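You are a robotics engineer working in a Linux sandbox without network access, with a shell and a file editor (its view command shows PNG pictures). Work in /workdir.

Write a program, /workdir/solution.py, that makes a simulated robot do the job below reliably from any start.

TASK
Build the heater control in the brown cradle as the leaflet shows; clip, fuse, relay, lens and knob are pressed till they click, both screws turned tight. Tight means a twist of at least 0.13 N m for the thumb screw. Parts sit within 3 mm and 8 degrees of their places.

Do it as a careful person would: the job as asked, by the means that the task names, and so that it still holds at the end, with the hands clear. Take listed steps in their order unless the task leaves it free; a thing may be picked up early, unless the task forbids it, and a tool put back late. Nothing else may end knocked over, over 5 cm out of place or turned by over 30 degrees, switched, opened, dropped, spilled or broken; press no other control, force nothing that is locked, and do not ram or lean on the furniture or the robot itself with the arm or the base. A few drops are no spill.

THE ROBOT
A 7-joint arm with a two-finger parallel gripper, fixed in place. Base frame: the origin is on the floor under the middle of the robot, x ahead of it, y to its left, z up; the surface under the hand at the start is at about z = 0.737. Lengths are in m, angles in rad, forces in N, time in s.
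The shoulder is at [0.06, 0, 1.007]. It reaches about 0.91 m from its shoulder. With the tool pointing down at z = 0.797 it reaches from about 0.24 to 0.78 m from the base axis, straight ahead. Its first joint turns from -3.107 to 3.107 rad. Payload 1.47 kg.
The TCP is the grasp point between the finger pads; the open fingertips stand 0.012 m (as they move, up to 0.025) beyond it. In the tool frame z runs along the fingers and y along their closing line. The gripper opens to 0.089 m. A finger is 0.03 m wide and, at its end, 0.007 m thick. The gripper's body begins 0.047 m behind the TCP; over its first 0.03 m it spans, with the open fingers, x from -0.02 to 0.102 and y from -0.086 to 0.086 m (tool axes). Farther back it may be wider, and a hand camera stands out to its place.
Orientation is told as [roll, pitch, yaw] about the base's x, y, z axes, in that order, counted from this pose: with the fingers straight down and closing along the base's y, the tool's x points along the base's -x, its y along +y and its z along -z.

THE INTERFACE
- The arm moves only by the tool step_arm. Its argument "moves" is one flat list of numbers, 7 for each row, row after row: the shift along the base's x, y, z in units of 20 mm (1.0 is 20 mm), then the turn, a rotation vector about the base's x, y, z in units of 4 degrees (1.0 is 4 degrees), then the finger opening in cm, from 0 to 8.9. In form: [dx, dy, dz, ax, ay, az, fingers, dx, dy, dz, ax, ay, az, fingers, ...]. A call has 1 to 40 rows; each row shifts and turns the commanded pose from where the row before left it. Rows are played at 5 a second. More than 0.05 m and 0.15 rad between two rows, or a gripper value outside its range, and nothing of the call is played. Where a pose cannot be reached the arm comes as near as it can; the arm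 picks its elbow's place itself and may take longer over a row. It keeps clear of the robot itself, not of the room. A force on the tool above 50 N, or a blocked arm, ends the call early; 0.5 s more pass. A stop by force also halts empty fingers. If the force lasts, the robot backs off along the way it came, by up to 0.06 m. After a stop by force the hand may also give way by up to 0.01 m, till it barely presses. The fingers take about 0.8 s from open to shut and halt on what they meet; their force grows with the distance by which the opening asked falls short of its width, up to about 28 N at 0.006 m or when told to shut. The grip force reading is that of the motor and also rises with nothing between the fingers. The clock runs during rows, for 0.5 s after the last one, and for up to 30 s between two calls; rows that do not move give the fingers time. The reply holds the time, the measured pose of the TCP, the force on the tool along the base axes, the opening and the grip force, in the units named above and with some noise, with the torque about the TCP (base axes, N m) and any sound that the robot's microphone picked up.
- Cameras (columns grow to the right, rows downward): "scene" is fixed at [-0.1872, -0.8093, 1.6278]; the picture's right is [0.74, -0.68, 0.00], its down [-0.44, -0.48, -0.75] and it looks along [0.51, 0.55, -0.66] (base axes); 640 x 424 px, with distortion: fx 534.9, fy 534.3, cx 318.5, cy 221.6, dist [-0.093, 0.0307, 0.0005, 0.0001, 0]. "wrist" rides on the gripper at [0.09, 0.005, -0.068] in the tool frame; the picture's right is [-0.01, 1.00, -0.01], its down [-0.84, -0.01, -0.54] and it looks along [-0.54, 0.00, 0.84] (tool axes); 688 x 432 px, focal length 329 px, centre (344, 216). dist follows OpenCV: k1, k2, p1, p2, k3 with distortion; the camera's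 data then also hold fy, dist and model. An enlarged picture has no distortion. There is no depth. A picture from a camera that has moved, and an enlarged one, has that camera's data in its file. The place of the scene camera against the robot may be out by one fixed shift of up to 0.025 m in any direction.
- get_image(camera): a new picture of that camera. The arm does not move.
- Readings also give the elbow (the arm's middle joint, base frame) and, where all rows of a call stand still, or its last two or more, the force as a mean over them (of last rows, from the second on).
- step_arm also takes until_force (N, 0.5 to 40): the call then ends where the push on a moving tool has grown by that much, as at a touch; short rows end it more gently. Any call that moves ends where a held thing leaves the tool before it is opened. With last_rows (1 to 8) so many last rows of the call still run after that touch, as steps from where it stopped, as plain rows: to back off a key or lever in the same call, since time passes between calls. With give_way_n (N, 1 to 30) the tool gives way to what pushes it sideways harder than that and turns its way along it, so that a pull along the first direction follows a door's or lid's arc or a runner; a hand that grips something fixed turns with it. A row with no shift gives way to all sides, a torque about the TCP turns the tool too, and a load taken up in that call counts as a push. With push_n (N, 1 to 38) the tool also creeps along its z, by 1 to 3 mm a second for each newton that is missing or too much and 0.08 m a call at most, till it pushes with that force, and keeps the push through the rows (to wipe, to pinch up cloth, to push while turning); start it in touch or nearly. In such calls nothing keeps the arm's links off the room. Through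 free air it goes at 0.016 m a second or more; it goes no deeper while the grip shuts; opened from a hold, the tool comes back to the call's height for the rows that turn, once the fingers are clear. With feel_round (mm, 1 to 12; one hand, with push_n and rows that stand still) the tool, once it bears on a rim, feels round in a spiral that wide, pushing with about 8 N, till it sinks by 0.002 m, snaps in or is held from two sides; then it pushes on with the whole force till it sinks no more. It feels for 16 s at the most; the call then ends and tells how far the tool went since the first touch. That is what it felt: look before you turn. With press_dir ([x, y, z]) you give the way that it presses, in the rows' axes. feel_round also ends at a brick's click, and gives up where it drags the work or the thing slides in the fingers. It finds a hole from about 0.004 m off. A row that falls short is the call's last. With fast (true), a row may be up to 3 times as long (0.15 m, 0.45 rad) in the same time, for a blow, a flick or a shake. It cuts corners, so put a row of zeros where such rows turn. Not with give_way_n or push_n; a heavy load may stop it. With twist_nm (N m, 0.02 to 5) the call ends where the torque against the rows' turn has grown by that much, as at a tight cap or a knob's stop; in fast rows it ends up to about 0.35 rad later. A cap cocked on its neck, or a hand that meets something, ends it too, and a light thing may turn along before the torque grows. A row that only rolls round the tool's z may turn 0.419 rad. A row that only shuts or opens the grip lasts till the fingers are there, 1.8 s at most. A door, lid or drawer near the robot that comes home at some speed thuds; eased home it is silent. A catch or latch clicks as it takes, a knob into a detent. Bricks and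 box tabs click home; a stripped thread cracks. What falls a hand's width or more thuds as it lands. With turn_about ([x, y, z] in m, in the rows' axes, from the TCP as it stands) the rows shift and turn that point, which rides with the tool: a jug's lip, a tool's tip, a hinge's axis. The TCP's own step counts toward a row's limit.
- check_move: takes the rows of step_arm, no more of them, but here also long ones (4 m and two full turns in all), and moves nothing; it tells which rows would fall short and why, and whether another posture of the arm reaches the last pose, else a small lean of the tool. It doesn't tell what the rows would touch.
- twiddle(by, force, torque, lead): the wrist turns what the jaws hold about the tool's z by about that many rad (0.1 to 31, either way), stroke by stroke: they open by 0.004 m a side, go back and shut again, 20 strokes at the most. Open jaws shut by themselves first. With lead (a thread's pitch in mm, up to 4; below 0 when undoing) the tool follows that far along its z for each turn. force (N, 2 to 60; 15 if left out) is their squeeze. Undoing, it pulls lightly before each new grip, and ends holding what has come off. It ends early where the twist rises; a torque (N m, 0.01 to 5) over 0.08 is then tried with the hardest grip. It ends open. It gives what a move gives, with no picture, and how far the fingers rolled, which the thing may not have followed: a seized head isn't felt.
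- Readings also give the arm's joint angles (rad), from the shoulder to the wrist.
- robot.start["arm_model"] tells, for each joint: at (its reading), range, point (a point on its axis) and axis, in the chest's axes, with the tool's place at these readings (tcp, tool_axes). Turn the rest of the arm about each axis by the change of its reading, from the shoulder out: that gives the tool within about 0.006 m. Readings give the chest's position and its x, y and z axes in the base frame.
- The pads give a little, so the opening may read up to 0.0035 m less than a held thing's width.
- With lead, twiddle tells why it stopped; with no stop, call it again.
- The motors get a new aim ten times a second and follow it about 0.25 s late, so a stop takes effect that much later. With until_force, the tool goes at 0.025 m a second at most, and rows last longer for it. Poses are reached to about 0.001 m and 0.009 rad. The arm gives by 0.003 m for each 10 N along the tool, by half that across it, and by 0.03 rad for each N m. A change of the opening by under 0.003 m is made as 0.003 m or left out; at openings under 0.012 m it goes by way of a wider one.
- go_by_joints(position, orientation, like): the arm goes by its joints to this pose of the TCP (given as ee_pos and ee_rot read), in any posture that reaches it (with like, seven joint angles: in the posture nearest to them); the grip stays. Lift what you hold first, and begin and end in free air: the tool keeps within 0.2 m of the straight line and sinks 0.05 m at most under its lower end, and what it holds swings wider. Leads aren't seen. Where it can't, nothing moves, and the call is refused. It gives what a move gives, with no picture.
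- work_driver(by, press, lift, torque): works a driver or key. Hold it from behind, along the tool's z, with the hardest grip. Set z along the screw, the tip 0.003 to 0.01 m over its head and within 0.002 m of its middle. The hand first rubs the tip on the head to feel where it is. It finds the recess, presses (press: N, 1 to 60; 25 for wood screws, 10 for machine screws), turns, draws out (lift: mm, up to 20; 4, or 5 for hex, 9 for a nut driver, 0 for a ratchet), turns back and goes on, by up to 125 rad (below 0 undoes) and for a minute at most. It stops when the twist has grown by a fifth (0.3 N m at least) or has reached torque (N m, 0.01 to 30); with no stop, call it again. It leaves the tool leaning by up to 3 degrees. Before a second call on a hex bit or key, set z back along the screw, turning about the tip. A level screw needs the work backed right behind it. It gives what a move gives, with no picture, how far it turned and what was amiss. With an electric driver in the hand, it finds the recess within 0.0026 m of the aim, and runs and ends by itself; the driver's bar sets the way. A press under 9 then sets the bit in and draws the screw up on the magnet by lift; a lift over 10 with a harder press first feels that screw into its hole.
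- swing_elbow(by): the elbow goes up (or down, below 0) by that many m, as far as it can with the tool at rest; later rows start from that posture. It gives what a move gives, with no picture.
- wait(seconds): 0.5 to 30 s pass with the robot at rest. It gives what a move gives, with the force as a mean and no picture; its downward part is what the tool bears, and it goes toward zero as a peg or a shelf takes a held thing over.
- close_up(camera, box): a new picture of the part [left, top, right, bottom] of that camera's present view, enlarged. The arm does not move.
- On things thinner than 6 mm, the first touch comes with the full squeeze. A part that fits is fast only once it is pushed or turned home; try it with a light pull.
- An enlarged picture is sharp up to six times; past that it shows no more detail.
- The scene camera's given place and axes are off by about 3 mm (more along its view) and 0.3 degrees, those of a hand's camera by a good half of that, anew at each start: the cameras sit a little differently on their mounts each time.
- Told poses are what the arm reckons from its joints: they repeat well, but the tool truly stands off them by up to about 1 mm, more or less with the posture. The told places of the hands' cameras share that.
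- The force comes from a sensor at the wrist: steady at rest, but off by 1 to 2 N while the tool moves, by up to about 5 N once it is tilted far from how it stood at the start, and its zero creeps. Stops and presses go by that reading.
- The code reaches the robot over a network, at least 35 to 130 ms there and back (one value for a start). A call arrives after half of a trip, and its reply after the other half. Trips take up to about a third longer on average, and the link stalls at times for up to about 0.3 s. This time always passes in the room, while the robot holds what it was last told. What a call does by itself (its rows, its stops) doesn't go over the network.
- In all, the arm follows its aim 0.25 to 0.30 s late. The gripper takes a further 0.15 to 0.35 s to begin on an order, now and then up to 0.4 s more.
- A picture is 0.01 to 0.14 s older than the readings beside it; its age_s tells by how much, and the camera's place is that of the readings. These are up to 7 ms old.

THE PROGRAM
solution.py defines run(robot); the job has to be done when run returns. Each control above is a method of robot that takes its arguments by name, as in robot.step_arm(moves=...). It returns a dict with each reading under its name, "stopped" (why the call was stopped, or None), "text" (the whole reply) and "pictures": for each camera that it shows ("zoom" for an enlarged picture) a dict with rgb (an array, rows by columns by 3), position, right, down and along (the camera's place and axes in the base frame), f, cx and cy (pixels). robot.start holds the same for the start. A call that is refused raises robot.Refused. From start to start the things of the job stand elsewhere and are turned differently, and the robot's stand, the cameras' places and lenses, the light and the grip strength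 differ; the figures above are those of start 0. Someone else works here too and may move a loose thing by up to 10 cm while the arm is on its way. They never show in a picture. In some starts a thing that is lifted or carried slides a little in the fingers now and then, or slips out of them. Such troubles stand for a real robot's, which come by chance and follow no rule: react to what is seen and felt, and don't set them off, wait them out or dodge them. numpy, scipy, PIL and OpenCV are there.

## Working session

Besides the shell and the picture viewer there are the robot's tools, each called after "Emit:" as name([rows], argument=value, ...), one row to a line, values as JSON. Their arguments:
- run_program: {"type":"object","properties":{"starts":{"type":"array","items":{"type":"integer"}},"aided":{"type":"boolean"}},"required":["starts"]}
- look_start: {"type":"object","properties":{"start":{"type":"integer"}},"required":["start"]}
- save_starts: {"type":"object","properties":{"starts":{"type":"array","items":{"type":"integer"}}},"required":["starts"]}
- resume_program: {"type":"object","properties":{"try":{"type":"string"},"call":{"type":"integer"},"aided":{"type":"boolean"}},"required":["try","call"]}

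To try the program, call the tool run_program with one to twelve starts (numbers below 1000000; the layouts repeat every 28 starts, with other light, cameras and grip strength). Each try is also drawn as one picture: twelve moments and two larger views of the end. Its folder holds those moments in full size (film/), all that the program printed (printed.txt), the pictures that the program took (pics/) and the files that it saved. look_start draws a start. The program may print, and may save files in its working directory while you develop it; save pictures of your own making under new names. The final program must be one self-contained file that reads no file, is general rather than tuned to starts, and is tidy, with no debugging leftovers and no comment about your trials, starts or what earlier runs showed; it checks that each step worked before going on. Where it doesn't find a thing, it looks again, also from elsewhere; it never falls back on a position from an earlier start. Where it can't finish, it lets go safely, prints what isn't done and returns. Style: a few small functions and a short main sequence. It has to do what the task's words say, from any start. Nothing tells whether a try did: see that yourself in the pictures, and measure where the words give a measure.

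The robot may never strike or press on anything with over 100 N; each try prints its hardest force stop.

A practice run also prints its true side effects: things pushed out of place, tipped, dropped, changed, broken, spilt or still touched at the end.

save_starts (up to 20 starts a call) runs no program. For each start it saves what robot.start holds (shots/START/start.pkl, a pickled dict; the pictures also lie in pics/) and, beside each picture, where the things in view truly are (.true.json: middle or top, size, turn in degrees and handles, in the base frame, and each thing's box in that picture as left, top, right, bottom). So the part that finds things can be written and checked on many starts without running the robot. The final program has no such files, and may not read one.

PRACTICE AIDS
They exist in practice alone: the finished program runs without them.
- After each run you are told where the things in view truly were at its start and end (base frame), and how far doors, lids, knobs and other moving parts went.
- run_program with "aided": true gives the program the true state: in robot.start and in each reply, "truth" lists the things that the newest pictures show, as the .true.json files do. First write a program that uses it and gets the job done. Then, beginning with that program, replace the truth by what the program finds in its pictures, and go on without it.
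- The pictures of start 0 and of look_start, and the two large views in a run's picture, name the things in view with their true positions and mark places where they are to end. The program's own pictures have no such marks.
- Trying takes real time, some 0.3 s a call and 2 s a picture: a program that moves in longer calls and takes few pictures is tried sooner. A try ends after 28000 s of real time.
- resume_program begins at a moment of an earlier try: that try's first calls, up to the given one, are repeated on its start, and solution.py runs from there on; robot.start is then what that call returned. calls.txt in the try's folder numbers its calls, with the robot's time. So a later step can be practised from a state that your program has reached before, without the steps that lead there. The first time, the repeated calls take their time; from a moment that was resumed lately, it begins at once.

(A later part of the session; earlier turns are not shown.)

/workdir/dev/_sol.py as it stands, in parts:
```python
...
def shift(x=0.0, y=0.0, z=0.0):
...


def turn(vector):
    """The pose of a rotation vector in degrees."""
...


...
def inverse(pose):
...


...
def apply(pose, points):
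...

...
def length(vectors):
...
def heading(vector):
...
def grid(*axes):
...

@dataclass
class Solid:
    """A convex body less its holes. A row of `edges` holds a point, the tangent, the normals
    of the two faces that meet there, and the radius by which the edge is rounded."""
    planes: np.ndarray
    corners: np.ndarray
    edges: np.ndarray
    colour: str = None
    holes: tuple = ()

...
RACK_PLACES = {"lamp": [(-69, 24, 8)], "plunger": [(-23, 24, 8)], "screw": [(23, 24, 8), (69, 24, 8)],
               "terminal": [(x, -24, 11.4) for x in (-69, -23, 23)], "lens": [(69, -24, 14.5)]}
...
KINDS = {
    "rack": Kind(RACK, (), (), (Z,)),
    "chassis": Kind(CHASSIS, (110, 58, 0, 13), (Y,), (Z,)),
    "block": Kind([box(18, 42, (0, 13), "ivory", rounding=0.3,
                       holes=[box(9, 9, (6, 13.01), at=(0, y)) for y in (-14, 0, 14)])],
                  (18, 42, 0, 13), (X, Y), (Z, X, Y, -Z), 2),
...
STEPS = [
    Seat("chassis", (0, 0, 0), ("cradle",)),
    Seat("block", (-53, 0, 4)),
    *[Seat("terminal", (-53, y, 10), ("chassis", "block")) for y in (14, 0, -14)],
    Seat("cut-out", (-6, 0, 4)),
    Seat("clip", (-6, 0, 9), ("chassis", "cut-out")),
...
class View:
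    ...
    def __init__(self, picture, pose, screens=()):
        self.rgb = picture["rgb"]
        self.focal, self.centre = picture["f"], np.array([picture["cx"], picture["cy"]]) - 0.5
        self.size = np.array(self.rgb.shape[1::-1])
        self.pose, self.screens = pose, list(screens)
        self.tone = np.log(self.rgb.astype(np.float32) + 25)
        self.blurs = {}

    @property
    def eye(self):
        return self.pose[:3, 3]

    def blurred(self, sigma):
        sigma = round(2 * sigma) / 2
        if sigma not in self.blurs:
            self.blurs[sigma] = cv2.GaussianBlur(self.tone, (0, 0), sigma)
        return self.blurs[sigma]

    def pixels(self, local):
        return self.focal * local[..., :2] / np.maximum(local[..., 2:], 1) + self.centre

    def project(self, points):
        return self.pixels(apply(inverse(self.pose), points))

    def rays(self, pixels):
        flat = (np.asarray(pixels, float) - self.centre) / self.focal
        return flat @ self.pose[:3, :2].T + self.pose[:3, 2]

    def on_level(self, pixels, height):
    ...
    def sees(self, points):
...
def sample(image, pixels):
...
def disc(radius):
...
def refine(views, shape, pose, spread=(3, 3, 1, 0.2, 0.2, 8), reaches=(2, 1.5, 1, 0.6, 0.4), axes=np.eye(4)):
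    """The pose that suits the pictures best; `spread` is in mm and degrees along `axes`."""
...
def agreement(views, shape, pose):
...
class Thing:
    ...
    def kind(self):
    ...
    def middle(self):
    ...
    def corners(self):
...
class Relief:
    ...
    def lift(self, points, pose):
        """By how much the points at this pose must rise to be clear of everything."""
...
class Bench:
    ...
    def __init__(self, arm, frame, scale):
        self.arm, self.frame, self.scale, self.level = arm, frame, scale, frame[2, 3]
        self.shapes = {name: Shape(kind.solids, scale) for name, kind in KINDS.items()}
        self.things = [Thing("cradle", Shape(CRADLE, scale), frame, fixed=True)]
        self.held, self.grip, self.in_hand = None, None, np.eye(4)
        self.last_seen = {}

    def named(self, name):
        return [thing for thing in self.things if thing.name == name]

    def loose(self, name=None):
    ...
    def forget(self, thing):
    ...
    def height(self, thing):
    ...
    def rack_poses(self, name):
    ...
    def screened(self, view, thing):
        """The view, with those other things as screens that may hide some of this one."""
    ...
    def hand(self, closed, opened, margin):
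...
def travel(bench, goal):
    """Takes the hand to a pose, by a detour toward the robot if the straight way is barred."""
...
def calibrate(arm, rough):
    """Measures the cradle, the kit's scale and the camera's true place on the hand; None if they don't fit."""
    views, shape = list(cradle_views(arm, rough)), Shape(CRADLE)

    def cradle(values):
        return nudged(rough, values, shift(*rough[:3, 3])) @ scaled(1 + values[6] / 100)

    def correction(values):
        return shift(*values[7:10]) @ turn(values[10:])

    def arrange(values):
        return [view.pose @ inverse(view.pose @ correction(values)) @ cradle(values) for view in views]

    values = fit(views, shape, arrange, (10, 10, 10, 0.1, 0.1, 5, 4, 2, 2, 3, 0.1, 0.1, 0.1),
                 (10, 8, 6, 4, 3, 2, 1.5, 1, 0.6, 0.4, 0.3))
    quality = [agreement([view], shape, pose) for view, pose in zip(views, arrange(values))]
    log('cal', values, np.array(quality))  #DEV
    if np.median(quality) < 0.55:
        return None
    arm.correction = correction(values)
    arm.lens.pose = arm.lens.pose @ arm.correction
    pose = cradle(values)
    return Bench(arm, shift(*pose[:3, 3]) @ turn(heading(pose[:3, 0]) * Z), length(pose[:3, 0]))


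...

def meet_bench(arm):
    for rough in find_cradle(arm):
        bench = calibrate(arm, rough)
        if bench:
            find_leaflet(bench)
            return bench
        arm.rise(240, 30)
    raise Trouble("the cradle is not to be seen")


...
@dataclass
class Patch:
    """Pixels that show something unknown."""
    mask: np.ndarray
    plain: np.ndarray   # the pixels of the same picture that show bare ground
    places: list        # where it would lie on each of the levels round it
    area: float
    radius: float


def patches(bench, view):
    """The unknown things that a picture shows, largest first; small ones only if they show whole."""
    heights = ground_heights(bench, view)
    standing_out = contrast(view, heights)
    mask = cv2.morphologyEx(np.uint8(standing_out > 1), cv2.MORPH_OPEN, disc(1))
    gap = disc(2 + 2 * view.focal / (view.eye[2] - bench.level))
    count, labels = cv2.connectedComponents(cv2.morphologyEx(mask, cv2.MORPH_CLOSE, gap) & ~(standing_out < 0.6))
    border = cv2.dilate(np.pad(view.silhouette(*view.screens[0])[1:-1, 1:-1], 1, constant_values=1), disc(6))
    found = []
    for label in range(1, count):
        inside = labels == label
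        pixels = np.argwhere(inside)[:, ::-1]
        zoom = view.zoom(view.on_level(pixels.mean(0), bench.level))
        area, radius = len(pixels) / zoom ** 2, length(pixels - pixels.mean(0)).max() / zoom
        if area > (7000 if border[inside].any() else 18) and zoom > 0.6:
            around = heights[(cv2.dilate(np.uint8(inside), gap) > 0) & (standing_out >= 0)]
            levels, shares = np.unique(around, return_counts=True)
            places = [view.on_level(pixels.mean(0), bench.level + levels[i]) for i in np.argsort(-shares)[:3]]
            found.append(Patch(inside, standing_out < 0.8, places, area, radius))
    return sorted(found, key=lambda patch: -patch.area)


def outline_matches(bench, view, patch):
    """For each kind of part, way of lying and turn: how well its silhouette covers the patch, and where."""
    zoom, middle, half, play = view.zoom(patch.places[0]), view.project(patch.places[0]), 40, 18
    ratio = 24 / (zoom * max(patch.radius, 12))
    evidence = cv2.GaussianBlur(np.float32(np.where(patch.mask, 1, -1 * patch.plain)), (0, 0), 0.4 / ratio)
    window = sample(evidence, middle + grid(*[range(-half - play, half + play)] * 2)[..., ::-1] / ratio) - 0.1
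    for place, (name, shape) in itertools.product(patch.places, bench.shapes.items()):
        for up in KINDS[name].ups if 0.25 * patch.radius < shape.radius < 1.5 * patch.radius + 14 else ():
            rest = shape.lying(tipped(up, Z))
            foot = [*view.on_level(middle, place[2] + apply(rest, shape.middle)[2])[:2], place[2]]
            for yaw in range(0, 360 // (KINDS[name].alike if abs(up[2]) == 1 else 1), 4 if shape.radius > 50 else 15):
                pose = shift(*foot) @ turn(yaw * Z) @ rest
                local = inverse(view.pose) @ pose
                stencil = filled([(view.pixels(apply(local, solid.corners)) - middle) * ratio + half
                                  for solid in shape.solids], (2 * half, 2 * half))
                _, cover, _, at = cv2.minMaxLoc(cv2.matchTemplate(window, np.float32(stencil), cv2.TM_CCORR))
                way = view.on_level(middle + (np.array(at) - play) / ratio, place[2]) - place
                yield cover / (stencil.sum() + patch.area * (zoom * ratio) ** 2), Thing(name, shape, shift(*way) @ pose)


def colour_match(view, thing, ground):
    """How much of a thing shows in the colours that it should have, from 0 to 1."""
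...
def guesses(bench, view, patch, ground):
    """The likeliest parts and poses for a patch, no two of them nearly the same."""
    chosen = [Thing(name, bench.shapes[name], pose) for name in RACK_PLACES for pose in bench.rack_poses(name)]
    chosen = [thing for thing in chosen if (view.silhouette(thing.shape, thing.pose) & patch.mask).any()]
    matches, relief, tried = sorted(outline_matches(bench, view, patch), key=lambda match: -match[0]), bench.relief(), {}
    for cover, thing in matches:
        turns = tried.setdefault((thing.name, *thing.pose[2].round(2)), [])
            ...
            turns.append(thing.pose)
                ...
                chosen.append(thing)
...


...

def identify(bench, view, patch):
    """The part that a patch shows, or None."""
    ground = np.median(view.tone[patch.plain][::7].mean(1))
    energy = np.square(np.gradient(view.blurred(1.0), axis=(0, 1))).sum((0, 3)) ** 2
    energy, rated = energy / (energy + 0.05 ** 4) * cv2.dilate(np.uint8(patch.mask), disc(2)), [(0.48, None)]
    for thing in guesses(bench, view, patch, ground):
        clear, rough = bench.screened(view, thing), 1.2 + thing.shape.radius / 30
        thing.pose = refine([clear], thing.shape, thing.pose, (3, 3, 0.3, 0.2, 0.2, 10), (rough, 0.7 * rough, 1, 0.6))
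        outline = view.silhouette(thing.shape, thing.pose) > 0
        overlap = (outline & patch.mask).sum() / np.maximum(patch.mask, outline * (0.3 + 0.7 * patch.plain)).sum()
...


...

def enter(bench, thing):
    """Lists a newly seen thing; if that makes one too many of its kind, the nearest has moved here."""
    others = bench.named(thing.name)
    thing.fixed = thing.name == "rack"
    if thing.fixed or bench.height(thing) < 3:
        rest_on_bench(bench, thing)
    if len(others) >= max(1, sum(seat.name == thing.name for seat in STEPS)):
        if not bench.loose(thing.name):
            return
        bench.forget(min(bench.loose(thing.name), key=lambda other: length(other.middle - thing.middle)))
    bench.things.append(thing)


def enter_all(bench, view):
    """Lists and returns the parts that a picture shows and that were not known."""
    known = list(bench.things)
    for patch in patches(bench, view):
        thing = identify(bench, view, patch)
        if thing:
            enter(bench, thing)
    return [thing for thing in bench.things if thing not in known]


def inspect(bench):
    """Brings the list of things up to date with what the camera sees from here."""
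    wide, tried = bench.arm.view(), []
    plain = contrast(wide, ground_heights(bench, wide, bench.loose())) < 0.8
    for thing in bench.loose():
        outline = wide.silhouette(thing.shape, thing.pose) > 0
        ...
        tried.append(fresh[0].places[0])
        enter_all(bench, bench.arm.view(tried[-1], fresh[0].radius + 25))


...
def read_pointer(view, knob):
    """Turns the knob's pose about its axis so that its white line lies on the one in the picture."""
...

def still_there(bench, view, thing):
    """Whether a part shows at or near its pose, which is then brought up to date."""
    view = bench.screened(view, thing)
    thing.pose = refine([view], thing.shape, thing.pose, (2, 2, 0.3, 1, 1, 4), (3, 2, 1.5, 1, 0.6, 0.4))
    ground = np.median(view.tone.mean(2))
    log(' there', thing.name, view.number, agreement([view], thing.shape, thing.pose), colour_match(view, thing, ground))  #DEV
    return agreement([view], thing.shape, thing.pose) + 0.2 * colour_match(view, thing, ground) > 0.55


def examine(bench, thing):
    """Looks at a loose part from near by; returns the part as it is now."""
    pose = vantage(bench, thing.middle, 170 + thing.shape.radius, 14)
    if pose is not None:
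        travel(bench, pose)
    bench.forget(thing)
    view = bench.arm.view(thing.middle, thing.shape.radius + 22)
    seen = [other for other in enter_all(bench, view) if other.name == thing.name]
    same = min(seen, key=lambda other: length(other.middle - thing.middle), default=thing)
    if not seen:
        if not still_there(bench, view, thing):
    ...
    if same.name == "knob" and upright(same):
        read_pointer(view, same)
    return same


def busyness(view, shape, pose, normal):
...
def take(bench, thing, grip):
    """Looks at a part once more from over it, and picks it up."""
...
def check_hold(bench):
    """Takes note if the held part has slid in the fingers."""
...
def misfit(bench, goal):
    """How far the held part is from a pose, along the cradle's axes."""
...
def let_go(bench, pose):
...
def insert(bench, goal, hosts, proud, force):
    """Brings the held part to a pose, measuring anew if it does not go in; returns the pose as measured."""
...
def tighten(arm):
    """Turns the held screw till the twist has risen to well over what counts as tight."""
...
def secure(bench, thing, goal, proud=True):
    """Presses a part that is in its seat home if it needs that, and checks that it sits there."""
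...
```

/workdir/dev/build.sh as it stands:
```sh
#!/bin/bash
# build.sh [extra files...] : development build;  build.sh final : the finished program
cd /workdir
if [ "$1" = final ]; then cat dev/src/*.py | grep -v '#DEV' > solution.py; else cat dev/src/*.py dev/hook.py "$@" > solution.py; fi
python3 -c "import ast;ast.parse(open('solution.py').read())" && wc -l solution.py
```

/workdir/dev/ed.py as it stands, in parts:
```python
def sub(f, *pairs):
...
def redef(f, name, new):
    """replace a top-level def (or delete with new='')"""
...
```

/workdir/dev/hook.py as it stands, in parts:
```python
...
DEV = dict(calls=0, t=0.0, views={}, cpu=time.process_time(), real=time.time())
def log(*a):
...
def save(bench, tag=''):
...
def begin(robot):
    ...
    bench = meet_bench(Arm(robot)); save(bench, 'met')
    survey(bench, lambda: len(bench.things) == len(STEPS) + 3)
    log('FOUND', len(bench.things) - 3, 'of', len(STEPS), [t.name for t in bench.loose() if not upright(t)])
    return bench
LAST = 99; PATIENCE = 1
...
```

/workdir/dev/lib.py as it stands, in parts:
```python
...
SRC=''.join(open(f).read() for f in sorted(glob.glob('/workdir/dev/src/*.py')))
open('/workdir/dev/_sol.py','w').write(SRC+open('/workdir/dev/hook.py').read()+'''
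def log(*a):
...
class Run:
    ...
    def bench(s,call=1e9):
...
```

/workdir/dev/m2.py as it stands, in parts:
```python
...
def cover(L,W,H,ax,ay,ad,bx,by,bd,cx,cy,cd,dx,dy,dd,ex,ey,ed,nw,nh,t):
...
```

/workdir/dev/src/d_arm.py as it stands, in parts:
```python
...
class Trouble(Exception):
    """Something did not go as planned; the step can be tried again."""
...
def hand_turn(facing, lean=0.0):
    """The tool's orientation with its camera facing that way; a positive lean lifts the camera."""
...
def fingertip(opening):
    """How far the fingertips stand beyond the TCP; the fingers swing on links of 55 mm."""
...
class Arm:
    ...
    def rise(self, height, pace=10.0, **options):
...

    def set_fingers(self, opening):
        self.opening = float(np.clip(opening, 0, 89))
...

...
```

View /workdir/pics/m.png

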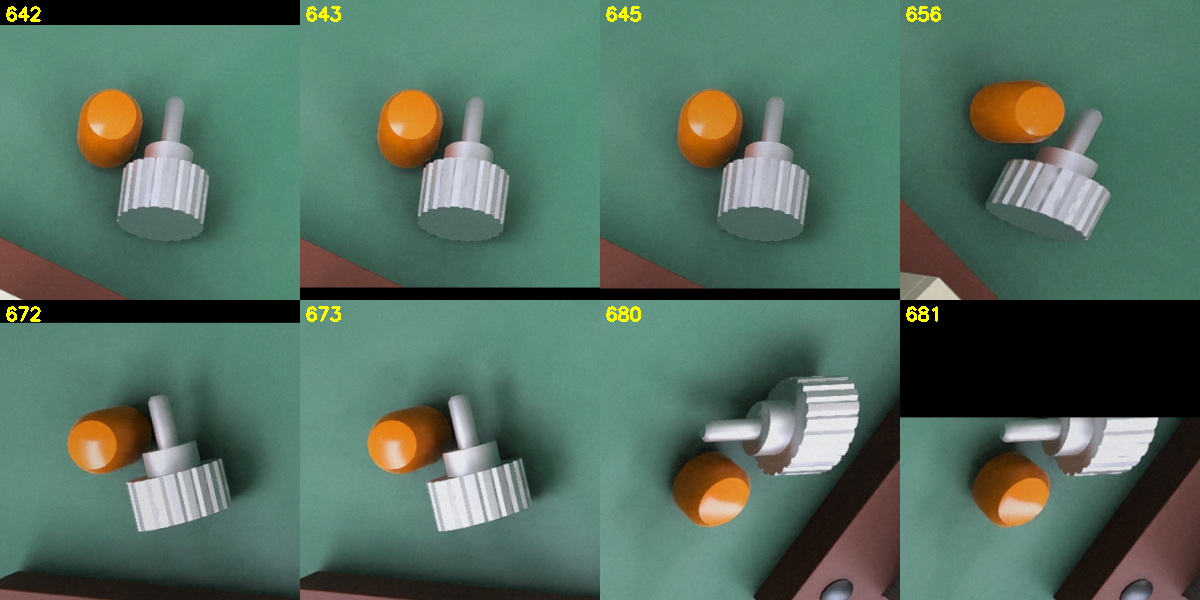

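```bash
cd /workdir/dev && sed -n 54,66p src/d_arm.py && cat > e1.py <<'E'
from ed import *
sub('g_search',
'''@dataclass
class Patch:
    """Pixels that show something unknown."""
    mask: np.ndarray
    plain: np.ndarray   # the pixels of the same picture that show bare ground
    places: list        # where it would lie on each of the levels round it
    area: float
    radius: float
''','''class Patch:
    """Pixels that show something unknown on one of some levels; `plain` are those that show bare ground."""

    def __init__(self, view, mask, plain, levels):
        pixels = np.argwhere(mask)[:, ::-1]
        self.mask, self.plain, self.levels = mask, plain, levels
        self.places = [view.on_level(pixels.mean(0), level) for level in levels]
        self.zoom = view.zoom(self.places[0])
        self.area, self.radius = len(pixels) / self.zoom ** 2, length(pixels - pixels.mean(0)).max() / self.zoom

    def halves(self, view):
        """The patch parted in two by colour and place, as it may show two things that touch."""
        pixels, tone = np.argwhere(self.mask), view.blurred(1.0)[self.mask]
        traits = np.column_stack([tone - 0.7 * tone.mean(1, keepdims=True), 0.15 * pixels / pixels.std(0).max()])
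        traits -= traits.mean(0)
        sides = np.zeros(self.mask.shape)
        sides[self.mask] = traits @ np.linalg.svd(traits, full_matrices=False)[2][0]
        masks = [cv2.morphologyEx(np.uint8(side), cv2.MORPH_OPEN, disc(self.zoom)) > 0 for side in (sides > 0, sides < 0)]
        return [Patch(view, mask, self.plain, self.levels) for mask in masks if mask.sum() > 60 * self.zoom ** 2]
''',
'''        inside = labels == label
        pixels = np.argwhere(inside)[:, ::-1]
        zoom = view.zoom(view.on_level(pixels.mean(0), bench.level))
        area, radius = len(pixels) / zoom ** 2, length(pixels - pixels.mean(0)).max() / zoom
        if area > (7000 if border[inside].any() else 18) and zoom > 0.6:
            around = heights[(cv2.dilate(np.uint8(inside), gap) > 0) & (standing_out >= 0)]
            levels, shares = np.unique(around, return_counts=True)
            places = [view.on_level(pixels.mean(0), bench.level + levels[i]) for i in np.argsort(-shares)[:3]]
            found.append(Patch(inside, standing_out < 0.8, places, area, radius))
''','''        inside = labels == label
        around = heights[(cv2.dilate(np.uint8(inside), gap) > 0) & (standing_out >= 0)]
        levels, shares = np.unique(np.append(around, 0), return_counts=True)
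        patch = Patch(view, inside, plain, bench.level + levels[np.argsort(-shares)[:3]])
        if patch.area > (7000 if border[inside].any() else 18) and patch.zoom > 0.6:
            found.append(patch)
''',
'''    found = []
    for label''','''    plain, found = standing_out < 0.8, []
    for label''',
'''    zoom, middle, half, play = view.zoom(patch.places[0]), view.project(patch.places[0]), 40, 18
    ratio = 24 / (zoom * max(patch.radius, 12))
''','''    middle, half, play = view.project(patch.places[0]), 40, 18
    ratio = 24 / (patch.zoom * max(patch.radius, 12))
''',
'''    for place, (name, shape) in itertools.product(patch.places, bench.shapes.items()):
''','''    for place, name in itertools.product(patch.places, filter(bench.lacks, KINDS)):
        shape = bench.shapes[name]
''',
'patch.area * (zoom * ratio) ** 2','patch.area * (patch.zoom * ratio) ** 2',
'''    chosen = [Thing(name, bench.shapes[name], pose) for name in RACK_PLACES for pose in bench.rack_poses(name)]
''','''    chosen = [Thing(name, bench.shapes[name], pose) for name in filter(bench.lacks, KINDS) for pose in bench.rack_poses(name)]
''',
'''def identify(bench, view, patch):
    """The part that a patch shows, or None."""''','''def identify(bench, view, patch, least=0.48):
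    """The part that a patch shows, or None if none is rated at least that well."""''',
'[(0.48, None)]','[(least, None)]',
'''        clear, rough = bench.screened(view, thing), 1.2 + thing.shape.radius / 30
        thing.pose = refine([clear], thing.shape, thing.pose, (3, 3, 0.3, 0.2, 0.2, 10), (rough, 0.7 * rough, 1, 0.6))
''','''        clear, rough = bench.screened(view, thing), max(1.6, thing.shape.radius / 12)
        reaches = np.geomspace(rough, 0.6, 4 + int(rough / 2))
        thing.pose = refine([clear], thing.shape, thing.pose, (3, 3, 0.3, 0.2, 0.2, 10), reaches)
''',
'''    others = bench.named(thing.name)
    thing.fixed''','''    others = bench.loose(thing.name)
    thing.fixed''',
'''    if len(others) >= max(1, sum(seat.name == thing.name for seat in STEPS)):
        if not bench.loose(thing.name):
            return
        bench.forget(min(bench.loose(thing.name), key=lambda other: length(other.middle - thing.middle)))
''','''    if len(others) >= bench.lacks(thing.name):
        bench.forget(min(others, key=lambda other: length(other.middle - thing.middle)))
''',
'''        thing = identify(bench, view, patch)
        if thing:
            enter(bench, thing)
''','''        whole = identify(bench, view, patch)
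        for thing in [whole] if whole else filter(None, (identify(bench, view, half, 0.58) for half in patch.halves(view))):
            enter(bench, thing)
''',
'''        enter_all(bench, bench.arm.view(tried[-1], fresh[0].radius + 25))
''','''        view = bench.arm.view(tried[-1], fresh[0].radius + 25)
        if not enter_all(bench, view) and forget_pushed(bench, view):
            enter_all(bench, view)
''',
'''def inspect(bench):''','''def still_there(bench, view, thing):
    """Whether a part shows at or near its pose, which is then brought up to date."""
    view = bench.screened(view, thing)
    thing.pose = refine([view], thing.shape, thing.pose, (2, 2, 0.3, 1, 1, 4), (3, 2, 1.5, 1, 0.6, 0.4))
    ground = np.median(view.tone.mean(2))
    log(' there', thing.name, view.number, agreement([view], thing.shape, thing.pose), colour_match(view, thing, ground))  #DEV
    return agreement([view], thing.shape, thing.pose) + 0.2 * colour_match(view, thing, ground) > 0.55


def forget_pushed(bench, view):
    """Strikes off the loose parts that should show in a picture and don't; tells whether there were any."""
    pushed = [thing for thing in bench.loose()
              if view.sees(thing.corners).all() and not still_there(bench, view, thing)]
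    for thing in pushed:
        bench.forget(thing)
    return bool(pushed)


def inspect(bench):''',
'''def still_there(bench, view, thing):
    """Whether a part shows at or near its pose, which is then brought up to date."""
    view = bench.screened(view, thing)
    thing.pose = refine([view], thing.shape, thing.pose, (2, 2, 0.3, 1, 1, 4), (3, 2, 1.5, 1, 0.6, 0.4))
    ground = np.median(view.tone.mean(2))
    log(' there', thing.name, view.number, agreement([view], thing.shape, thing.pose), colour_match(view, thing, ground))  #DEV
    return agreement([view], thing.shape, thing.pose) + 0.2 * colour_match(view, thing, ground) > 0.55


def examine''','''def read_holes(view, cover):
    """Turns the cover's pose end for end if the spindle's hole shows at its other end."""
    hole = cover.shape.solids[0].holes[3].corners.mean(0)
    poses = cover.pose, cover.pose @ turn(180 * Z)
    tones = sample(view.blurred(1.5 * view.zoom(cover.middle)), [[view.project(apply(pose, hole)) for pose in poses]])
    log(' holes', tones[0].mean(1))  #DEV
    cover.pose, cover.read = poses[tones[0].mean(1).argmin()], True


def examine''',
'''        bench.things.append(thing)
    elif thing.read''','''        enter(bench, thing)
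    elif thing.read''',
'''        read_pointer(view, same)
''','''        read_pointer(view, same)
    if same.name == "cover" and bench.height(same) < 3:
        read_holes(view, same)
''')
sub('e_bench','''        self.arm, self.frame, self.scale, self.level = arm, frame, scale, frame[2, 3]
''','''        self.arm, self.scale = arm, scale
''','''    def named(self, name):''','''    @property
    def frame(self):
        return self.things[0].pose

    @property
    def level(self):
        return self.frame[2, 3]

    def lacks(self, name):
        """How many things of a kind are not yet known to be in their places."""
        return max(1, sum(seat.name == name for seat in STEPS)) - sum(thing.fixed for thing in self.named(name))

    def named(self, name):''')
sub('d_arm','''    def set_fingers(self''','''    def touch_down(self, depth):
        """Lowers the hand, by that much at most, till it bears lightly on what is under it."""
        lowest, free = self.aim[2, 3] - depth, self.force[2]
        self.rise(-depth, 1, until_force=3)
        while self.force[2] < free + 2 and self.aim[2, 3] > lowest:
            self.rise(-1)

    def correct_camera(self, correction):
        self.correction, self.lens.pose = self.correction @ correction, self.lens.pose @ correction

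    def set_fingers(self''')
sub('f_setup','''    arm.correction = correction(values)
    arm.lens.pose = arm.lens.pose @ arm.correction
''','''    arm.correct_camera(correction(values))
''','''def meet_bench(arm):''','''def feel_level(bench):
    """Touches the bench at a clear spot by the cradle, and corrects all heights, the camera's too."""
    arm, relief = bench.arm, bench.relief()
    for spot in sorted(grid(range(-200, 201, 40), range(-160, 121, 40), fingertip(0)).reshape(-1, 3), key=length):
        place = apply(bench.frame, spot)
        tool = shift(*place) @ hand_turn(heading(arm.shoulder - place))
        if arm.reaches(tool, -5) and relief.lift(bench.hand(0, 0, 10), tool) < 2:
            arm.set_fingers(0)
            travel(bench, shift(z=8) @ tool)
            arm.touch_down(14)
            error = shift(z=(arm.pose - tool)[2, 3])
            log('level', spot, error[2, 3], arm.force)  #DEV
            if abs(error[2, 3]) < 4:
                arm.correct_camera(inverse(error @ arm.lens.pose) @ arm.lens.pose)
                for thing in bench.things:
                    thing.pose = error @ thing.pose
                return


def meet_bench(arm):''')
redef('i_handle','install','''
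def screw_in(bench, goal, hosts):
    """Feels the cover with the held screw's tip, sets the screw in deeper than that, and turns it tight."""
    beside = shift(*(goal - bench.frame)[:2, 3] / 10, 18) @ goal
    travel(bench, beside @ inverse(bench.in_hand))
    check_hold(bench)
    bench.arm.touch_down(12)
    log(' top', misfit(bench, goal), bench.arm.force)  #DEV
    goal = insert(bench, goal, hosts, misfit(bench, goal)[2] - 3.3, 10)
    DEV['goal'] = goal; save(bench, 'in screw')  #DEV
    tight = tighten(bench.arm)
    let_go(bench, goal)
    if not tight:
        raise Trouble("the screw does not come tight")


def install(bench, thing, grip, seat):
    take(bench, thing, grip)
    if thing.name == "screw":
        return screw_in(bench, grip.goal.pose, seat.hosts)
    bench.arm.clicked = False
    goal = insert(bench, grip.goal.pose, seat.hosts, 3.2, 10)
    DEV['goal'] = goal; save(bench, f'in {thing.name}')  #DEV
    home = bench.arm.clicked if thing.kind.clicks else misfit(bench, goal)[2] < 1
    let_go(bench, goal)
    secure(bench, thing, goal, not home)
''')
sub('j_main','''len(STEPS) + 3)
''','''len(STEPS) + 3)
        feel_level(bench)
''')
sub('/workdir/dev/hook.py','''    log('FOUND',''','''    feel_level(bench)
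    log('FOUND',''')
E
python3 e1.py && cat > t4.py <<'E'
from lib import *
DEV['verbose']=1
r=Run('032_start1'); ims=[]
for n in (493,575,738):
    b=r.bench(n-1); v=r.view(n); b.held=None; b.forget(b.named('cover')[0])
    t=[t for t in enter_all(b,v) if t.name=='cover'][0]; read_holes(v,t)
r=Run('032_start6')
for n in (642,656,672,680,695,703):
    b=r.bench(640); v=r.view(n); t0=time.time()
    if not enter_all(b,v) and forget_pushed(b,v): enter_all(b,v)
    print('->',[(t.name,t.middle.round()) for t in b.loose()],round(time.time()-t0,1))
E
python3 t4.py
```

```text
class Arm:
    def __init__(self, robot):
        self.robot, self.clicked = robot, False
        self.note(robot.start)
        self.aim, self.opening = self.pose, self.width
        self.shoulder = 1000 * np.add(robot.start["chest position"], robot.start["arm_model"]["point"][1])
        picture = self.call("get_image", camera="wrist")["pictures"]["wrist"]
        self.lens = View(picture, inverse(self.pose) @ camera_pose(picture))
        self.correction = np.eye(4)

    def note(self, reply):
        self.pose = shift(*(1000 * np.asarray(reply["ee_pos"])))
        self.pose[:3, :3] = Rotation.from_euler("xyz", reply["ee_rot"]).as_matrix() @ DOWN[:3, :3]
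identify 493 17309 cover [ 0. -0.  1.] 1 [0.78 0.76 0.96 1.  ] cover [ 0. -0.  1.] 1 [0.77 0.72 0.96 1.  ]
identify 493 20
 holes [5.56 3.67]
identify 575 16235 cover [-0.  0.  1.] 1 [0.73 0.7  0.96 0.99] cover [ 0. -0.  1.] 1 [0.72 0.61 0.96 1.  ]
 holes [5.57 3.66]
identify 738 16243 cover [-0.  0.  1.] 1 [0.72 0.66 0.96 0.99] cover [-0.  0.  1.] 1 [0.71 0.59 0.95 1.  ]
 holes [5.56 3.66]
identify 642 210
identify 642 117
identify 642 114
identify 642 68
 there lens 642 0.23 0.21
identify 642 517 screw [ 1.  0. -0.] 9 [0.55 0.93 0.57 0.91]
-> [('knob', array([603., 391., 744.])), ('screw', array([616., 220., 743.]))] 1.6
identify 656 288
identify 656 167
identify 656 105
identify 656 142
identify 656 100
 there lens 656 0.16 0.15
identify 656 643 screw [ 1. -0. -0.] 9 [0.55 0.88 0.59 0.93]
-> [('knob', array([603., 391., 744.])), ('screw', array([616., 219., 743.]))] 1.5
identify 672 171
identify 672 76
identify 672 77
identify 672 144
identify 672 73
 there lens 672 0.28 0.16
identify 672 534 screw [ 1. -0.  0.] 9 [0.54 0.82 0.57 0.95]
-> [('knob', array([603., 391., 744.])), ('screw', array([616., 220., 743.]))] 1.5
identify 680 271
identify 680 136
identify 680 108
identify 680 156
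identify 680 68
identify 680 106
 there lens 680 0.2 0.29
identify 680 665 screw [1. 0. 0.] 9 [0.49 0.84 0.59 0.81]
identify 680 106
-> [('knob', array([603., 391., 744.])), ('screw', array([616., 220., 743.]))] 2.4
identify 695 130
identify 695 62
identify 695 46
identify 695 22
 there lens 695 0.34 0.17
identify 695 470 screw [ 1.  0. -0.] 9 [0.31 0.35 0.72 0.67]
identify 695 147 lens [0. 0. 1.] -0 [0.44 0.71 0.86 0.61]
identify 695 304 screw [ 1.  0. -0.] 9 [0.57 0.81 0.77 0.85]
-> [('knob', array([603., 391., 744.])), ('screw', array([617., 220., 743.]))] 1.8
identify 703 176
identify 703 82
identify 703 156
identify 703 75
 there lens 703 0.33 0.12
identify 703 568 screw [ 1. -0. -0.] 9 [0.18 0.35 0.57 0.5 ]
identify 703 189 lens [ 1. -0. -0.] 6 [0.25 0.56 0.74 0.43]
identify 703 316
-> [('knob', array([603., 391., 744.]))] 2.0
```

```bash
cd /workdir/dev && cat > e1.py <<'E'
from ed import *
redef('g_search','enter_all','''
def enter_all(bench, view):
    """Lists and returns the parts that a picture shows and that were not known."""
    known = list(bench.things)
    for _ in range(3):
        before = list(bench.things)
        for patch in patches(bench, view):
            whole = identify(bench, view, patch)
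            parted = (identify(bench, view, half, 0.58) for half in patch.halves(view))
            for thing in [whole] if whole else filter(None, parted):
                enter(bench, thing)
        if bench.things == before:
            break
    return [thing for thing in bench.things if thing not in known]
''')
E
python3 e1.py && python3 t4.py | grep -- '->' ; echo PATIENCE=8 > x.py; ./build.sh dev/x.py; python3 names.py
```

```text
-> [('knob', array([603., 391., 744.])), ('screw', array([616., 220., 743.])), ('lens', array([628., 227., 741.]))] 1.9
-> [('knob', array([603., 391., 744.])), ('screw', array([616., 219., 743.])), ('lens', array([628., 226., 741.]))] 2.1
-> [('knob', array([603., 391., 744.])), ('screw', array([616., 220., 743.])), ('lens', array([628., 228., 741.]))] 2.0
-> [('knob', array([603., 391., 744.])), ('screw', array([616., 220., 743.]))] 3.5
-> [('knob', array([603., 391., 744.])), ('screw', array([617., 220., 743.])), ('lens', array([629., 227., 741.]))] 2.2
-> [('knob', array([603., 391., 744.]))] 1.9
2029 solution.py
undefined set() unused {'pose_key', '_', 'sys', 'run', '__init__', 'os'}
```

Emit:
run_program(starts=[5,7,8,9,11,12])

```text
start 5: the program ran to its end; ended at 1662 s after 820 calls; force stops 0; side effects: none; picture: runs/034_start5/film.png
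truly, at the start (base frame, m): grey chassis middle [0.724, 0.323, 0.758], turned -110.0 degrees; ceramic terminal block middle [0.566, 0.283, 0.746], turned -95.0 degrees; brass terminal middle [0.355, -0.285, 0.75], turned -46.0 degrees; brass terminal middle [0.335, -0.031, 0.75], turned 71.0 degrees; brass terminal middle [0.557, -0.318, 0.75], turned 72.0 degrees; bimetal cut-out middle [0.608, 0.07, 0.748], turned -139.0 degrees; yellow capacitor middle [0.621, 0.184, 0.749], turned 179.0 degrees; cord grommet middle [0.457, -0.077, 0.748], turned -28.0 degrees; cord grommet middle [0.473, 0.059, 0.748], turned 86.0 degrees; white cam spindle middle [0.442, 0.287, 0.767], turned 5.0 degrees; green reset plunger middle [0.484, -0.267, 0.77], turned -89.0 degrees; cream cover middle [0.698, -0.394, 0.753], turned 163.0 degrees; copper saddle clip middle [0.601, -0.016, 0.745], turned -78.0 degrees; red fuse carrier middle [0.403, 0.184, 0.744], turned 117.0 degrees; blue relay middle [0.411, 0.231, 0.748], turned -90.0 degrees; thumb screw middle [0.38, -0.172, 0.748], turned -104.0 degrees
truly, at the end (base frame, m): grey chassis middle [0.535, -0.02, 0.765], turned -89.0 degrees; cream cover middle [0.535, -0.021, 0.773], turned -89.0 degrees; thumb screw middle [0.517, -0.098, 0.79], turned 116.0 degrees; thumb screw middle [0.553, 0.057, 0.79], turned -71.0 degrees; amber lens middle [0.553, -0.097, 0.793], turned 71.0 degrees; dial knob middle [0.536, -0.069, 0.801], turned -88.0 degrees; heater control leaflet middle [0.869, -0.054, 0.868], turned -81.0 degrees
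lens: the fingers met something by the lens
lens: the fingers met something by the lens
lens: the lens is not where it was
ALL DONE

start 7: the program ran to its end; ended at 1534 s after 804 calls; force stops 0; side effects: none; picture: runs/034_start7/film.png
truly, at the start (base frame, m): grey chassis middle [0.404, 0.578, 0.752], turned 103.0 degrees; ceramic terminal block middle [0.341, 0.405, 0.741], turned -137.0 degrees; brass terminal middle [0.469, 0.111, 0.745], turned -116.0 degrees; brass terminal middle [0.615, 0.358, 0.745], turned 28.0 degrees; brass terminal middle [0.432, 0.319, 0.756], turned -58.0 degrees; bimetal cut-out middle [0.433, 0.254, 0.743], turned 77.0 degrees; yellow capacitor middle [0.26, 0.642, 0.744], turned -119.0 degrees; cord grommet middle [0.5, 0.471, 0.743], turned -80.0 degrees; cord grommet middle [0.212, 0.524, 0.743], turned -41.0 degrees; neon lamp middle [0.728, 0.096, 0.747], turned 79.0 degrees; white cam spindle middle [0.175, 0.576, 0.76], turned 153.0 degrees; green reset plunger middle [0.604, 0.094, 0.763], turned -49.0 degrees; cream cover middle [0.798, 0.11, 0.748], turned -55.0 degrees; copper saddle clip middle [0.264, 0.345, 0.74], turned -118.0 degrees; red fuse carrier middle [0.318, 0.312, 0.739], turned 34.0 degrees; blue relay middle [0.512, 0.419, 0.743], turned -145.0 degrees
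truly, at the end (base frame, m): grey chassis middle [0.483, 0.317, 0.758], turned -48.0 degrees; cord grommet middle [0.543, 0.249, 0.753], turned -48.0 degrees; green reset plunger middle [0.424, 0.359, 0.765], turned 41.0 degrees; cream cover middle [0.483, 0.317, 0.766], turned -48.0 degrees; thumb screw middle [0.449, 0.382, 0.782], turned -175.0 degrees; thumb screw middle [0.517, 0.252, 0.782], turned 45.0 degrees; amber lens middle [0.541, 0.274, 0.784], turned -94.0 degrees; dial knob middle [0.513, 0.283, 0.792], turned -48.0 degrees
relay: the arm stopped on its way (stopped in row 7: the held thing left the tool; the commanded pose is now the measured one)
relay: the relay is not where it was
plunger: the arm stopped on its way (stopped in row 8: the held thing left the tool; the commanded pose is now the measured one)
plunger: the plunger is not where it was
ALL DONE

start 8: the program ran to its end; ended at 1129 s after 558 calls; force stops 0; side effects: none; picture: runs/034_start8/film.png
truly, at the start (base frame, m): grey chassis middle [0.099, 0.713, 0.752], turned 63.0 degrees; ceramic terminal block middle [-0.059, 0.487, 0.741], turned -178.0 degrees; brass terminal middle [0.257, 0.359, 0.745], turned -9.0 degrees; brass terminal middle [0.595, 0.38, 0.745], turned 108.0 degrees; brass terminal middle [0.526, 0.079, 0.745], turned 38.0 degrees; bimetal cut-out middle [0.127, 0.426, 0.744], turned -165.0 degrees; yellow capacitor middle [-0.003, 0.633, 0.744], turned -87.0 degrees; cord grommet middle [0.047, 0.558, 0.744], turned -26.0 degrees; cord grommet middle [0.365, 0.5, 0.744], turned 62.0 degrees; neon lamp middle [0.497, 0.255, 0.747], turned -137.0 degrees; white cam spindle middle [-0.147, 0.651, 0.76], turned 3.0 degrees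; green reset plunger middle [0.44, 0.229, 0.762], turned -38.0 degrees; cream cover middle [0.458, 0.377, 0.748], turned 38.0 degrees; copper saddle clip middle [-0.091, 0.689, 0.741], turned -60.0 degrees; red fuse carrier middle [-0.126, 0.592, 0.74], turned -126.0 degrees; blue relay middle [0.197, 0.584, 0.744], turned -34.0 degrees
truly, at the end (base frame, m): grey chassis middle [0.279, 0.429, 0.758], turned -38.0 degrees; cord grommet middle [0.346, 0.377, 0.753], turned -38.0 degrees; cord grommet middle [0.212, 0.481, 0.754], turned 142.0 degrees; white cam spindle middle [0.313, 0.403, 0.769], turned -49.0 degrees; green reset plunger middle [0.217, 0.458, 0.764], turned 41.0 degrees; cream cover middle [0.279, 0.429, 0.766], turned -38.0 degrees; thumb screw middle [0.237, 0.483, 0.78], turned -168.0 degrees; thumb screw middle [0.278, 0.24, 0.744], turned -64.0 degrees; dial knob middle [0.408, 0.448, 0.744], turned -78.0 degrees; heater control leaflet middle [0.479, 0.699, 0.871], turned -45.0 degrees
cover: the cover has moved
screw: the screw does not come tight
screw: the screw cannot be gripped
screw: the screw cannot be gripped
screw: the screw cannot be gripped
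screw: the screw cannot be gripped
screw: the screw cannot be gripped
screw: the screw cannot be gripped
<run_path>.Trouble: the screw cannot be gripped

start 9: the program ran to its end; ended at 1345 s after 647 calls; force stops 0; side effects: none; picture: runs/034_start9/film.png
truly, at the start (base frame, m): grey chassis middle [0.493, 0.333, 0.768], turned -21.0 degrees; ceramic terminal block middle [0.321, 0.273, 0.755], turned -69.0 degrees; brass terminal middle [0.27, -0.002, 0.76], turned 5.0 degrees; brass terminal middle [0.511, -0.168, 0.76], turned 65.0 degrees; brass terminal middle [0.314, -0.01, 0.76], turned -91.0 degrees; bimetal cut-out middle [0.694, 0.292, 0.758], turned 126.0 degrees; yellow capacitor middle [0.384, 0.102, 0.758], turned 119.0 degrees; cord grommet middle [0.408, 0.209, 0.758], turned 122.0 degrees; cord grommet middle [0.553, -0.051, 0.758], turned -130.0 degrees; neon lamp middle [0.568, -0.286, 0.762], turned 45.0 degrees; white cam spindle middle [0.478, 0.434, 0.776], turned -28.0 degrees; green reset plunger middle [0.407, -0.271, 0.779], turned -91.0 degrees; cream cover middle [0.291, -0.332, 0.763], turned 83.0 degrees; copper saddle clip middle [0.621, 0.096, 0.755], turned -64.0 degrees; red fuse carrier middle [0.546, 0.199, 0.754], turned 150.0 degrees; blue relay middle [0.563, 0.086, 0.758], turned 96.0 degrees
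truly, at the end (base frame, m): grey chassis middle [0.467, -0.027, 0.774], turned -91.0 degrees; cord grommet middle [0.465, -0.125, 0.769], turned -91.0 degrees; green reset plunger middle [0.451, 0.05, 0.781], turned -31.0 degrees; cream cover middle [0.467, -0.026, 0.783], turned -91.0 degrees; thumb screw middle [0.446, -0.103, 0.8], turned 62.0 degrees; thumb screw middle [0.488, 0.05, 0.8], turned -91.0 degrees; amber lens middle [0.482, -0.102, 0.802], turned -166.0 degrees; dial knob middle [0.466, -0.076, 0.811], turned -91.0 degrees; heater control leaflet middle [0.786, 0.039, 0.874], turned -81.0 degrees
ALL DONE

start 11: the program ran to its end; ended at 582 s after 313 calls; force stops 1, the hardest at 50 N; side effects: the hand isn't clear of hc term0; picture: runs/034_start11/film.png
truly, at the start (base frame, m): grey chassis middle [0.176, 0.54, 0.766], turned -78.0 degrees; ceramic terminal block middle [0.099, 0.324, 0.754], turned 25.0 degrees; brass terminal middle [0.646, 0.075, 0.758], turned -88.0 degrees; brass terminal middle [0.574, 0.162, 0.758], turned 138.0 degrees; brass terminal middle [0.319, 0.145, 0.752], turned -8.0 degrees; bimetal cut-out middle [0.37, 0.545, 0.757], turned 68.0 degrees; yellow capacitor middle [0.077, 0.382, 0.757], turned 130.0 degrees; cord grommet middle [0.255, 0.4, 0.757], turned 144.0 degrees; cord grommet middle [0.376, 0.46, 0.757], turned 5.0 degrees; neon lamp middle [0.738, 0.207, 0.76], turned 159.0 degrees; white cam spindle middle [0.192, 0.335, 0.773], turned -43.0 degrees; green reset plunger middle [0.541, 0.1, 0.776], turned -41.0 degrees; cream cover middle [0.683, 0.147, 0.761], turned -33.0 degrees; copper saddle clip middle [0.345, 0.133, 0.754], turned 14.0 degrees; red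 fuse carrier middle [0.253, 0.218, 0.753], turned -144.0 degrees; blue relay middle [0.287, 0.272, 0.757], turned 108.0 degrees
truly, at the end (base frame, m): grey chassis middle [0.39, 0.305, 0.771], turned -41.0 degrees; ceramic terminal block middle [0.351, 0.339, 0.764], turned -41.0 degrees; brass terminal middle [0.397, 0.29, 0.764], turned 29.0 degrees; brass terminal middle [0.352, 0.339, 0.774], turned -131.0 degrees; brass terminal middle [0.36, 0.349, 0.774], turned 139.0 degrees; yellow capacitor middle [0.077, 0.382, 0.757], turned 130.0 degrees; cord grommet middle [0.255, 0.4, 0.757], turned 144.0 degrees; neon lamp middle [0.738, 0.207, 0.76], turned 159.0 degrees; white cam spindle middle [0.192, 0.335, 0.773], turned -43.0 degrees; green reset plunger middle [0.541, 0.1, 0.776], turned -41.0 degrees; cream cover middle [0.683, 0.147, 0.761], turned -33.0 degrees; copper saddle clip middle [0.345, 0.133, 0.754], turned 14.0 degrees; red fuse carrier middle [0.253, 0.218, 0.753], turned -144.0 degrees; blue relay middle [0.287, 0.272, 0.757], turned 108.0 degrees; thumb screw middle [0.708, -0.045, 0.757], turned 75.0 degrees; thumb screw middle [0.516, -0.021, 0.757], turned 110.0 degrees
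chassis: the arm stopped on its way (stopped in row 10: the held thing left the tool; the commanded pose is now the measured one)
chassis: the chassis is not where it was
block: the jaws missed the block
terminal: the arm stopped on its way (stopped in row 12: the held thing left the tool; the commanded pose is now the measured one)
terminal: the terminal is not where it was
terminal: the arm stopped on its way (stopped in row 13: the held thing left the tool; the commanded pose is now the measured one)
terminal: the terminal is not where it was
terminal: the jaws missed the terminal
<run_path>.Trouble: the jaws missed the terminal

start 12: the program ran to its end; ended at 65 s after 37 calls; force stops 0; side effects: none; picture: runs/034_start12/film.png
truly, at the start (base frame, m): grey chassis middle [0.31, 0.658, 0.756], turned -20.0 degrees; ceramic terminal block middle [0.173, 0.494, 0.745], turned -118.0 degrees; brass terminal middle [0.69, -0.043, 0.749], turned -133.0 degrees; brass terminal middle [0.512, 0.184, 0.749], turned 53.0 degrees; brass terminal middle [0.516, 0.08, 0.749], turned -179.0 degrees; bimetal cut-out middle [0.24, 0.398, 0.748], turned -23.0 degrees; yellow capacitor middle [0.547, 0.409, 0.748], turned 133.0 degrees; cord grommet middle [0.278, 0.382, 0.748], turned -48.0 degrees; cord grommet middle [0.579, 0.461, 0.748], turned -105.0 degrees; neon lamp middle [0.751, 0.323, 0.751], turned -156.0 degrees; white cam spindle middle [0.282, 0.466, 0.764], turned -6.0 degrees; green reset plunger middle [0.654, 0.102, 0.766], turned -49.0 degrees; cream cover middle [0.858, 0.085, 0.752], turned -172.0 degrees; copper saddle clip middle [0.425, 0.249, 0.745], turned 129.0 degrees; red fuse carrier middle [0.385, 0.48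, 0.744], turned -64.0 degrees; blue relay middle [0.399, 0.405, 0.748], turned 175.0 degrees
truly, at the end (base frame, m): grey chassis middle [0.31, 0.658, 0.756], turned -20.0 degrees; ceramic terminal block middle [0.173, 0.494, 0.745], turned -118.0 degrees; brass terminal middle [0.69, -0.043, 0.749], turned -133.0 degrees; brass terminal middle [0.512, 0.184, 0.749], turned 53.0 degrees; brass terminal middle [0.516, 0.08, 0.749], turned -179.0 degrees; bimetal cut-out middle [0.24, 0.398, 0.748], turned -23.0 degrees; yellow capacitor middle [0.547, 0.409, 0.748], turned 133.0 degrees; cord grommet middle [0.278, 0.382, 0.748], turned -48.0 degrees; cord grommet middle [0.579, 0.461, 0.748], turned -105.0 degrees; neon lamp middle [0.751, 0.323, 0.751], turned -156.0 degrees; white cam spindle middle [0.282, 0.466, 0.764], turned -6.0 degrees; green reset plunger middle [0.654, 0.102, 0.766], turned -49.0 degrees; cream cover middle [0.858, 0.085, 0.752], turned -172.0 degrees; copper saddle clip middle [0.425, 0.249, 0.745], turned 129.0 degrees; red fuse carrier middle [0.385, 0.48, 0.744], turned -64.0 degrees; blue relay middle [0.399, 0.405, 0.748], turned 175.0 degrees
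<run_path>.Trouble: the leaflet is not to be seen
```

```bash
cd /workdir/dev && ./sm '034*'; grep -h -E ' level | top ' ../runs/034*/log.txt | cut -c1-100; ./lg 034_start12 | head; python3 sv.py 034_start12 31 34 37
```

```text
034_start5 t1659 c110 r1371 rack 52 [0.54, 0.32] [251.5 -75.16 -0.03] [ 0.01 0. -0.25]|chas x7(2.8) P1(0.1) seat[-0.1, 0.5, -1.7, 0.2]|bloc x7(0.2)|term (-0.2)|term (0.3)|term (0.5)|cut- (3.0) P0(0.2)|clip p p (1.6) P13(0.2)|capa x5(0.3) seat[-0.4, 1.5, 0.0, 0.2]|rela p x2(2.3) P27(-0.1)|fuse p x8(0.3) P10(0.4)|grom (2.7) P20(-0.0)|grom (3.1) P25(0.1)|plun (0.6)|spin (-0.3)|lamp x5(-0.2)|cove (2.8) P0(0.1)|scre r (7.2)|scre r (6.7)|lens <703 fingers met something by the lens> <710 fingers met something by the lens> D <721 lens is not where it was> p p (1.1) P23(2.4)|knob (1.0) P24(2.0) seat[0.3, 0.3, 0.2, 0.6]
034_start7 t1530 c121 r1177 rack 54 [0.8, 0.56] [272.24 -80.71 -0.03] [ 0. 0. -0.05]|chas p (-0.1)|bloc (-0.0)|term (-0.0)|term (0.3)|term x3(-0.3)|cut- x2(-0.2)|clip p (1.2) P22(-0.7)|capa x3(-0.1)|rela p <342 arm stopped on its way (stopped in r> <344 relay is not where it was> p (1.0) P23(-0.5)|fuse p p (3.0) P17(-0.5)|grom (2.4) P16(-0.7)|grom p (3.1) P32(-0.8)|plun <549 arm stopped on its way (stopped in r> <551 plunger is not where it was> x2(0.1)|spin (-0.0)|lamp (0.0)|cove (0.1)|scre r (6.3)|scre r (5.4)|lens p (0.6) P20(-0.2)|knob (0.9) P21(-0.6) seat[0.5, 0.2, 0.1, 1.1]
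034_start8 t1128 c234 r972 rack 54 [0.81, 0.55] [291.04 -85.95 -0.04] [ 0.01 -0. -0.03]|chas (-0.0)|bloc x2(0.0)|term x2(-0.5)|term (-0.1)|term (-0.0)|cut- (0.1)|clip p (1.3) P15(-0.2)|capa (-0.1)|rela p (1.1) P22(-0.4)|fuse p (0.8) P11(0.1)|grom (2.8) P19(0.3)|grom (2.7) P26(-0.3)|plun (-1.4)|spin x2(0.0)|lamp (-0.1)|cove <467 cover has moved> (0.1)|scre p r (8.2) <546 screw does not come tight> <548 screw cannot be gripped> <550 screw cannot be gripped> <552 screw cannot be gripped> <554 screw cannot be gripped> <556 screw cannot be gripped> <558 screw cannot be gripped> !!<run_path>.Trouble: the screw cannot be gripped
034_start9 t1342 c67 r1097 rack 59 [0.78, 0.51] [252.02 -74.56 -0.05] [ 0.01 -0. -0.04]|chas (-0.1)|bloc (-0.1)|term x2(0.3)|term (-0.4)|term x5(-0.2)|cut- (0.4)|clip p (1.0) P26(-0.6)|capa (-0.0)|rela p (1.1) P22(-0.3)|fuse p (-0.0)|grom (2.8) P11(-0.6)|grom (2.8) P23(-0.7)|plun (-0.1)|spin (-0.4)|lamp (-0.2)|cove (0.2)|scre r (6.9)|scre r (7.1)|lens (0.4) P16(0.1)|knob (1.4) P30(-0.6) seat[-0.0, -0.4, 0.2, 1.4]
034_start11 t582 c159 r487 rack 54 [0.32, 0.31] [287.48 -82.97 -0.02] [-0. 0. -0.05] rack 65 [0.75, 0.51] [278.4 -82.93 -0.03] [ 0. -0.02 -0.04]|chas <109 arm stopped on its way (stopped in r> <111 chassis is not where it was> (1.0) P1(0.0)|bloc <147 jaws missed the block> x3(2.9) P1(-0.2)|term <188 arm stopped on its way (stopped in r> <190 terminal is not where it was> <200 arm stopped on its way (stopped in r> <202 terminal is not where it was> p p (-0.2)|term p p x2(-0.6)|term <313 jaws missed the terminal> !!<run_path>.Trouble: the jaws missed the terminal
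034_start12 t64 c2 r34 !!<run_path>.Trouble: the leaflet is not to be seen
[98 t165 c38 r139] level [ 0.   80.   24.41] -0.38 [-0.1 -0.4  3. ]
[91 t156 c39 r135] level [-40.    80.    24.41] -2.43 [-1.   0.3  2.2]
[636 t963 c80 r701]  top [-8.64  2.24 13.57] [-0.4 -0.6  2.1]
[682 t1258 c83 r971]  top [ 8.81 -2.26 13.11] [-0.6  0.1  2.7]
[115 t201 c46 r160] level [ 0.   80.   24.41] 0.13 [-0.2  0.1  2.6]
[671 t1050 c103 r724]  top [-7.08  1.3  12.73] [-0.3 -0.8  2.9]
[715 t1268 c105 r916]  top [ 6.54 -2.14 12.63] [-0.3 -0.9  2.8]
[68 t121 c26 r103] level [-40.    80.    24.41] -0.29 [-0.3 -0.5  2.2]
[530 t820 c65 r581]  top [-5.78  1.65 11.65] [ 0.  -0.8  2.7]
[95 t161 c29 r124] level [-40.    80.    24.41] 0.1 [-0.3  0.3  2.3]
[526 t834 c62 r588]  top [-7.74  2.66 13.47] [-1.   0.   3.1]
[571 t1070 c65 r816]  top [ 7.46 -1.5  13.76] [-0.5  0.3  2.6]
30 cal [.78 .16 -.95 .07 .12 .06 .3 1.44 .69 -.76 .03 -.22 -.08] [.74 .77 .76 .78 .68 .75 .77 .86 .84 .87 .83 .74]
37 Traceback (most recent call last):Traceback (most recent call last):
  File "/workdir/dev/sv.py", line 5, in <module>
    n,_,names=a.partition(':'); n=int(n); v=r.view(n); b=r.bench(n)
                                            ~~~~~~^^^
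  File "/workdir/dev/lib.py", line 35, in view
    _,f,c,cp,tp,w=s.views[n]
                  ~~~~~~~^^^
KeyError: 31
```

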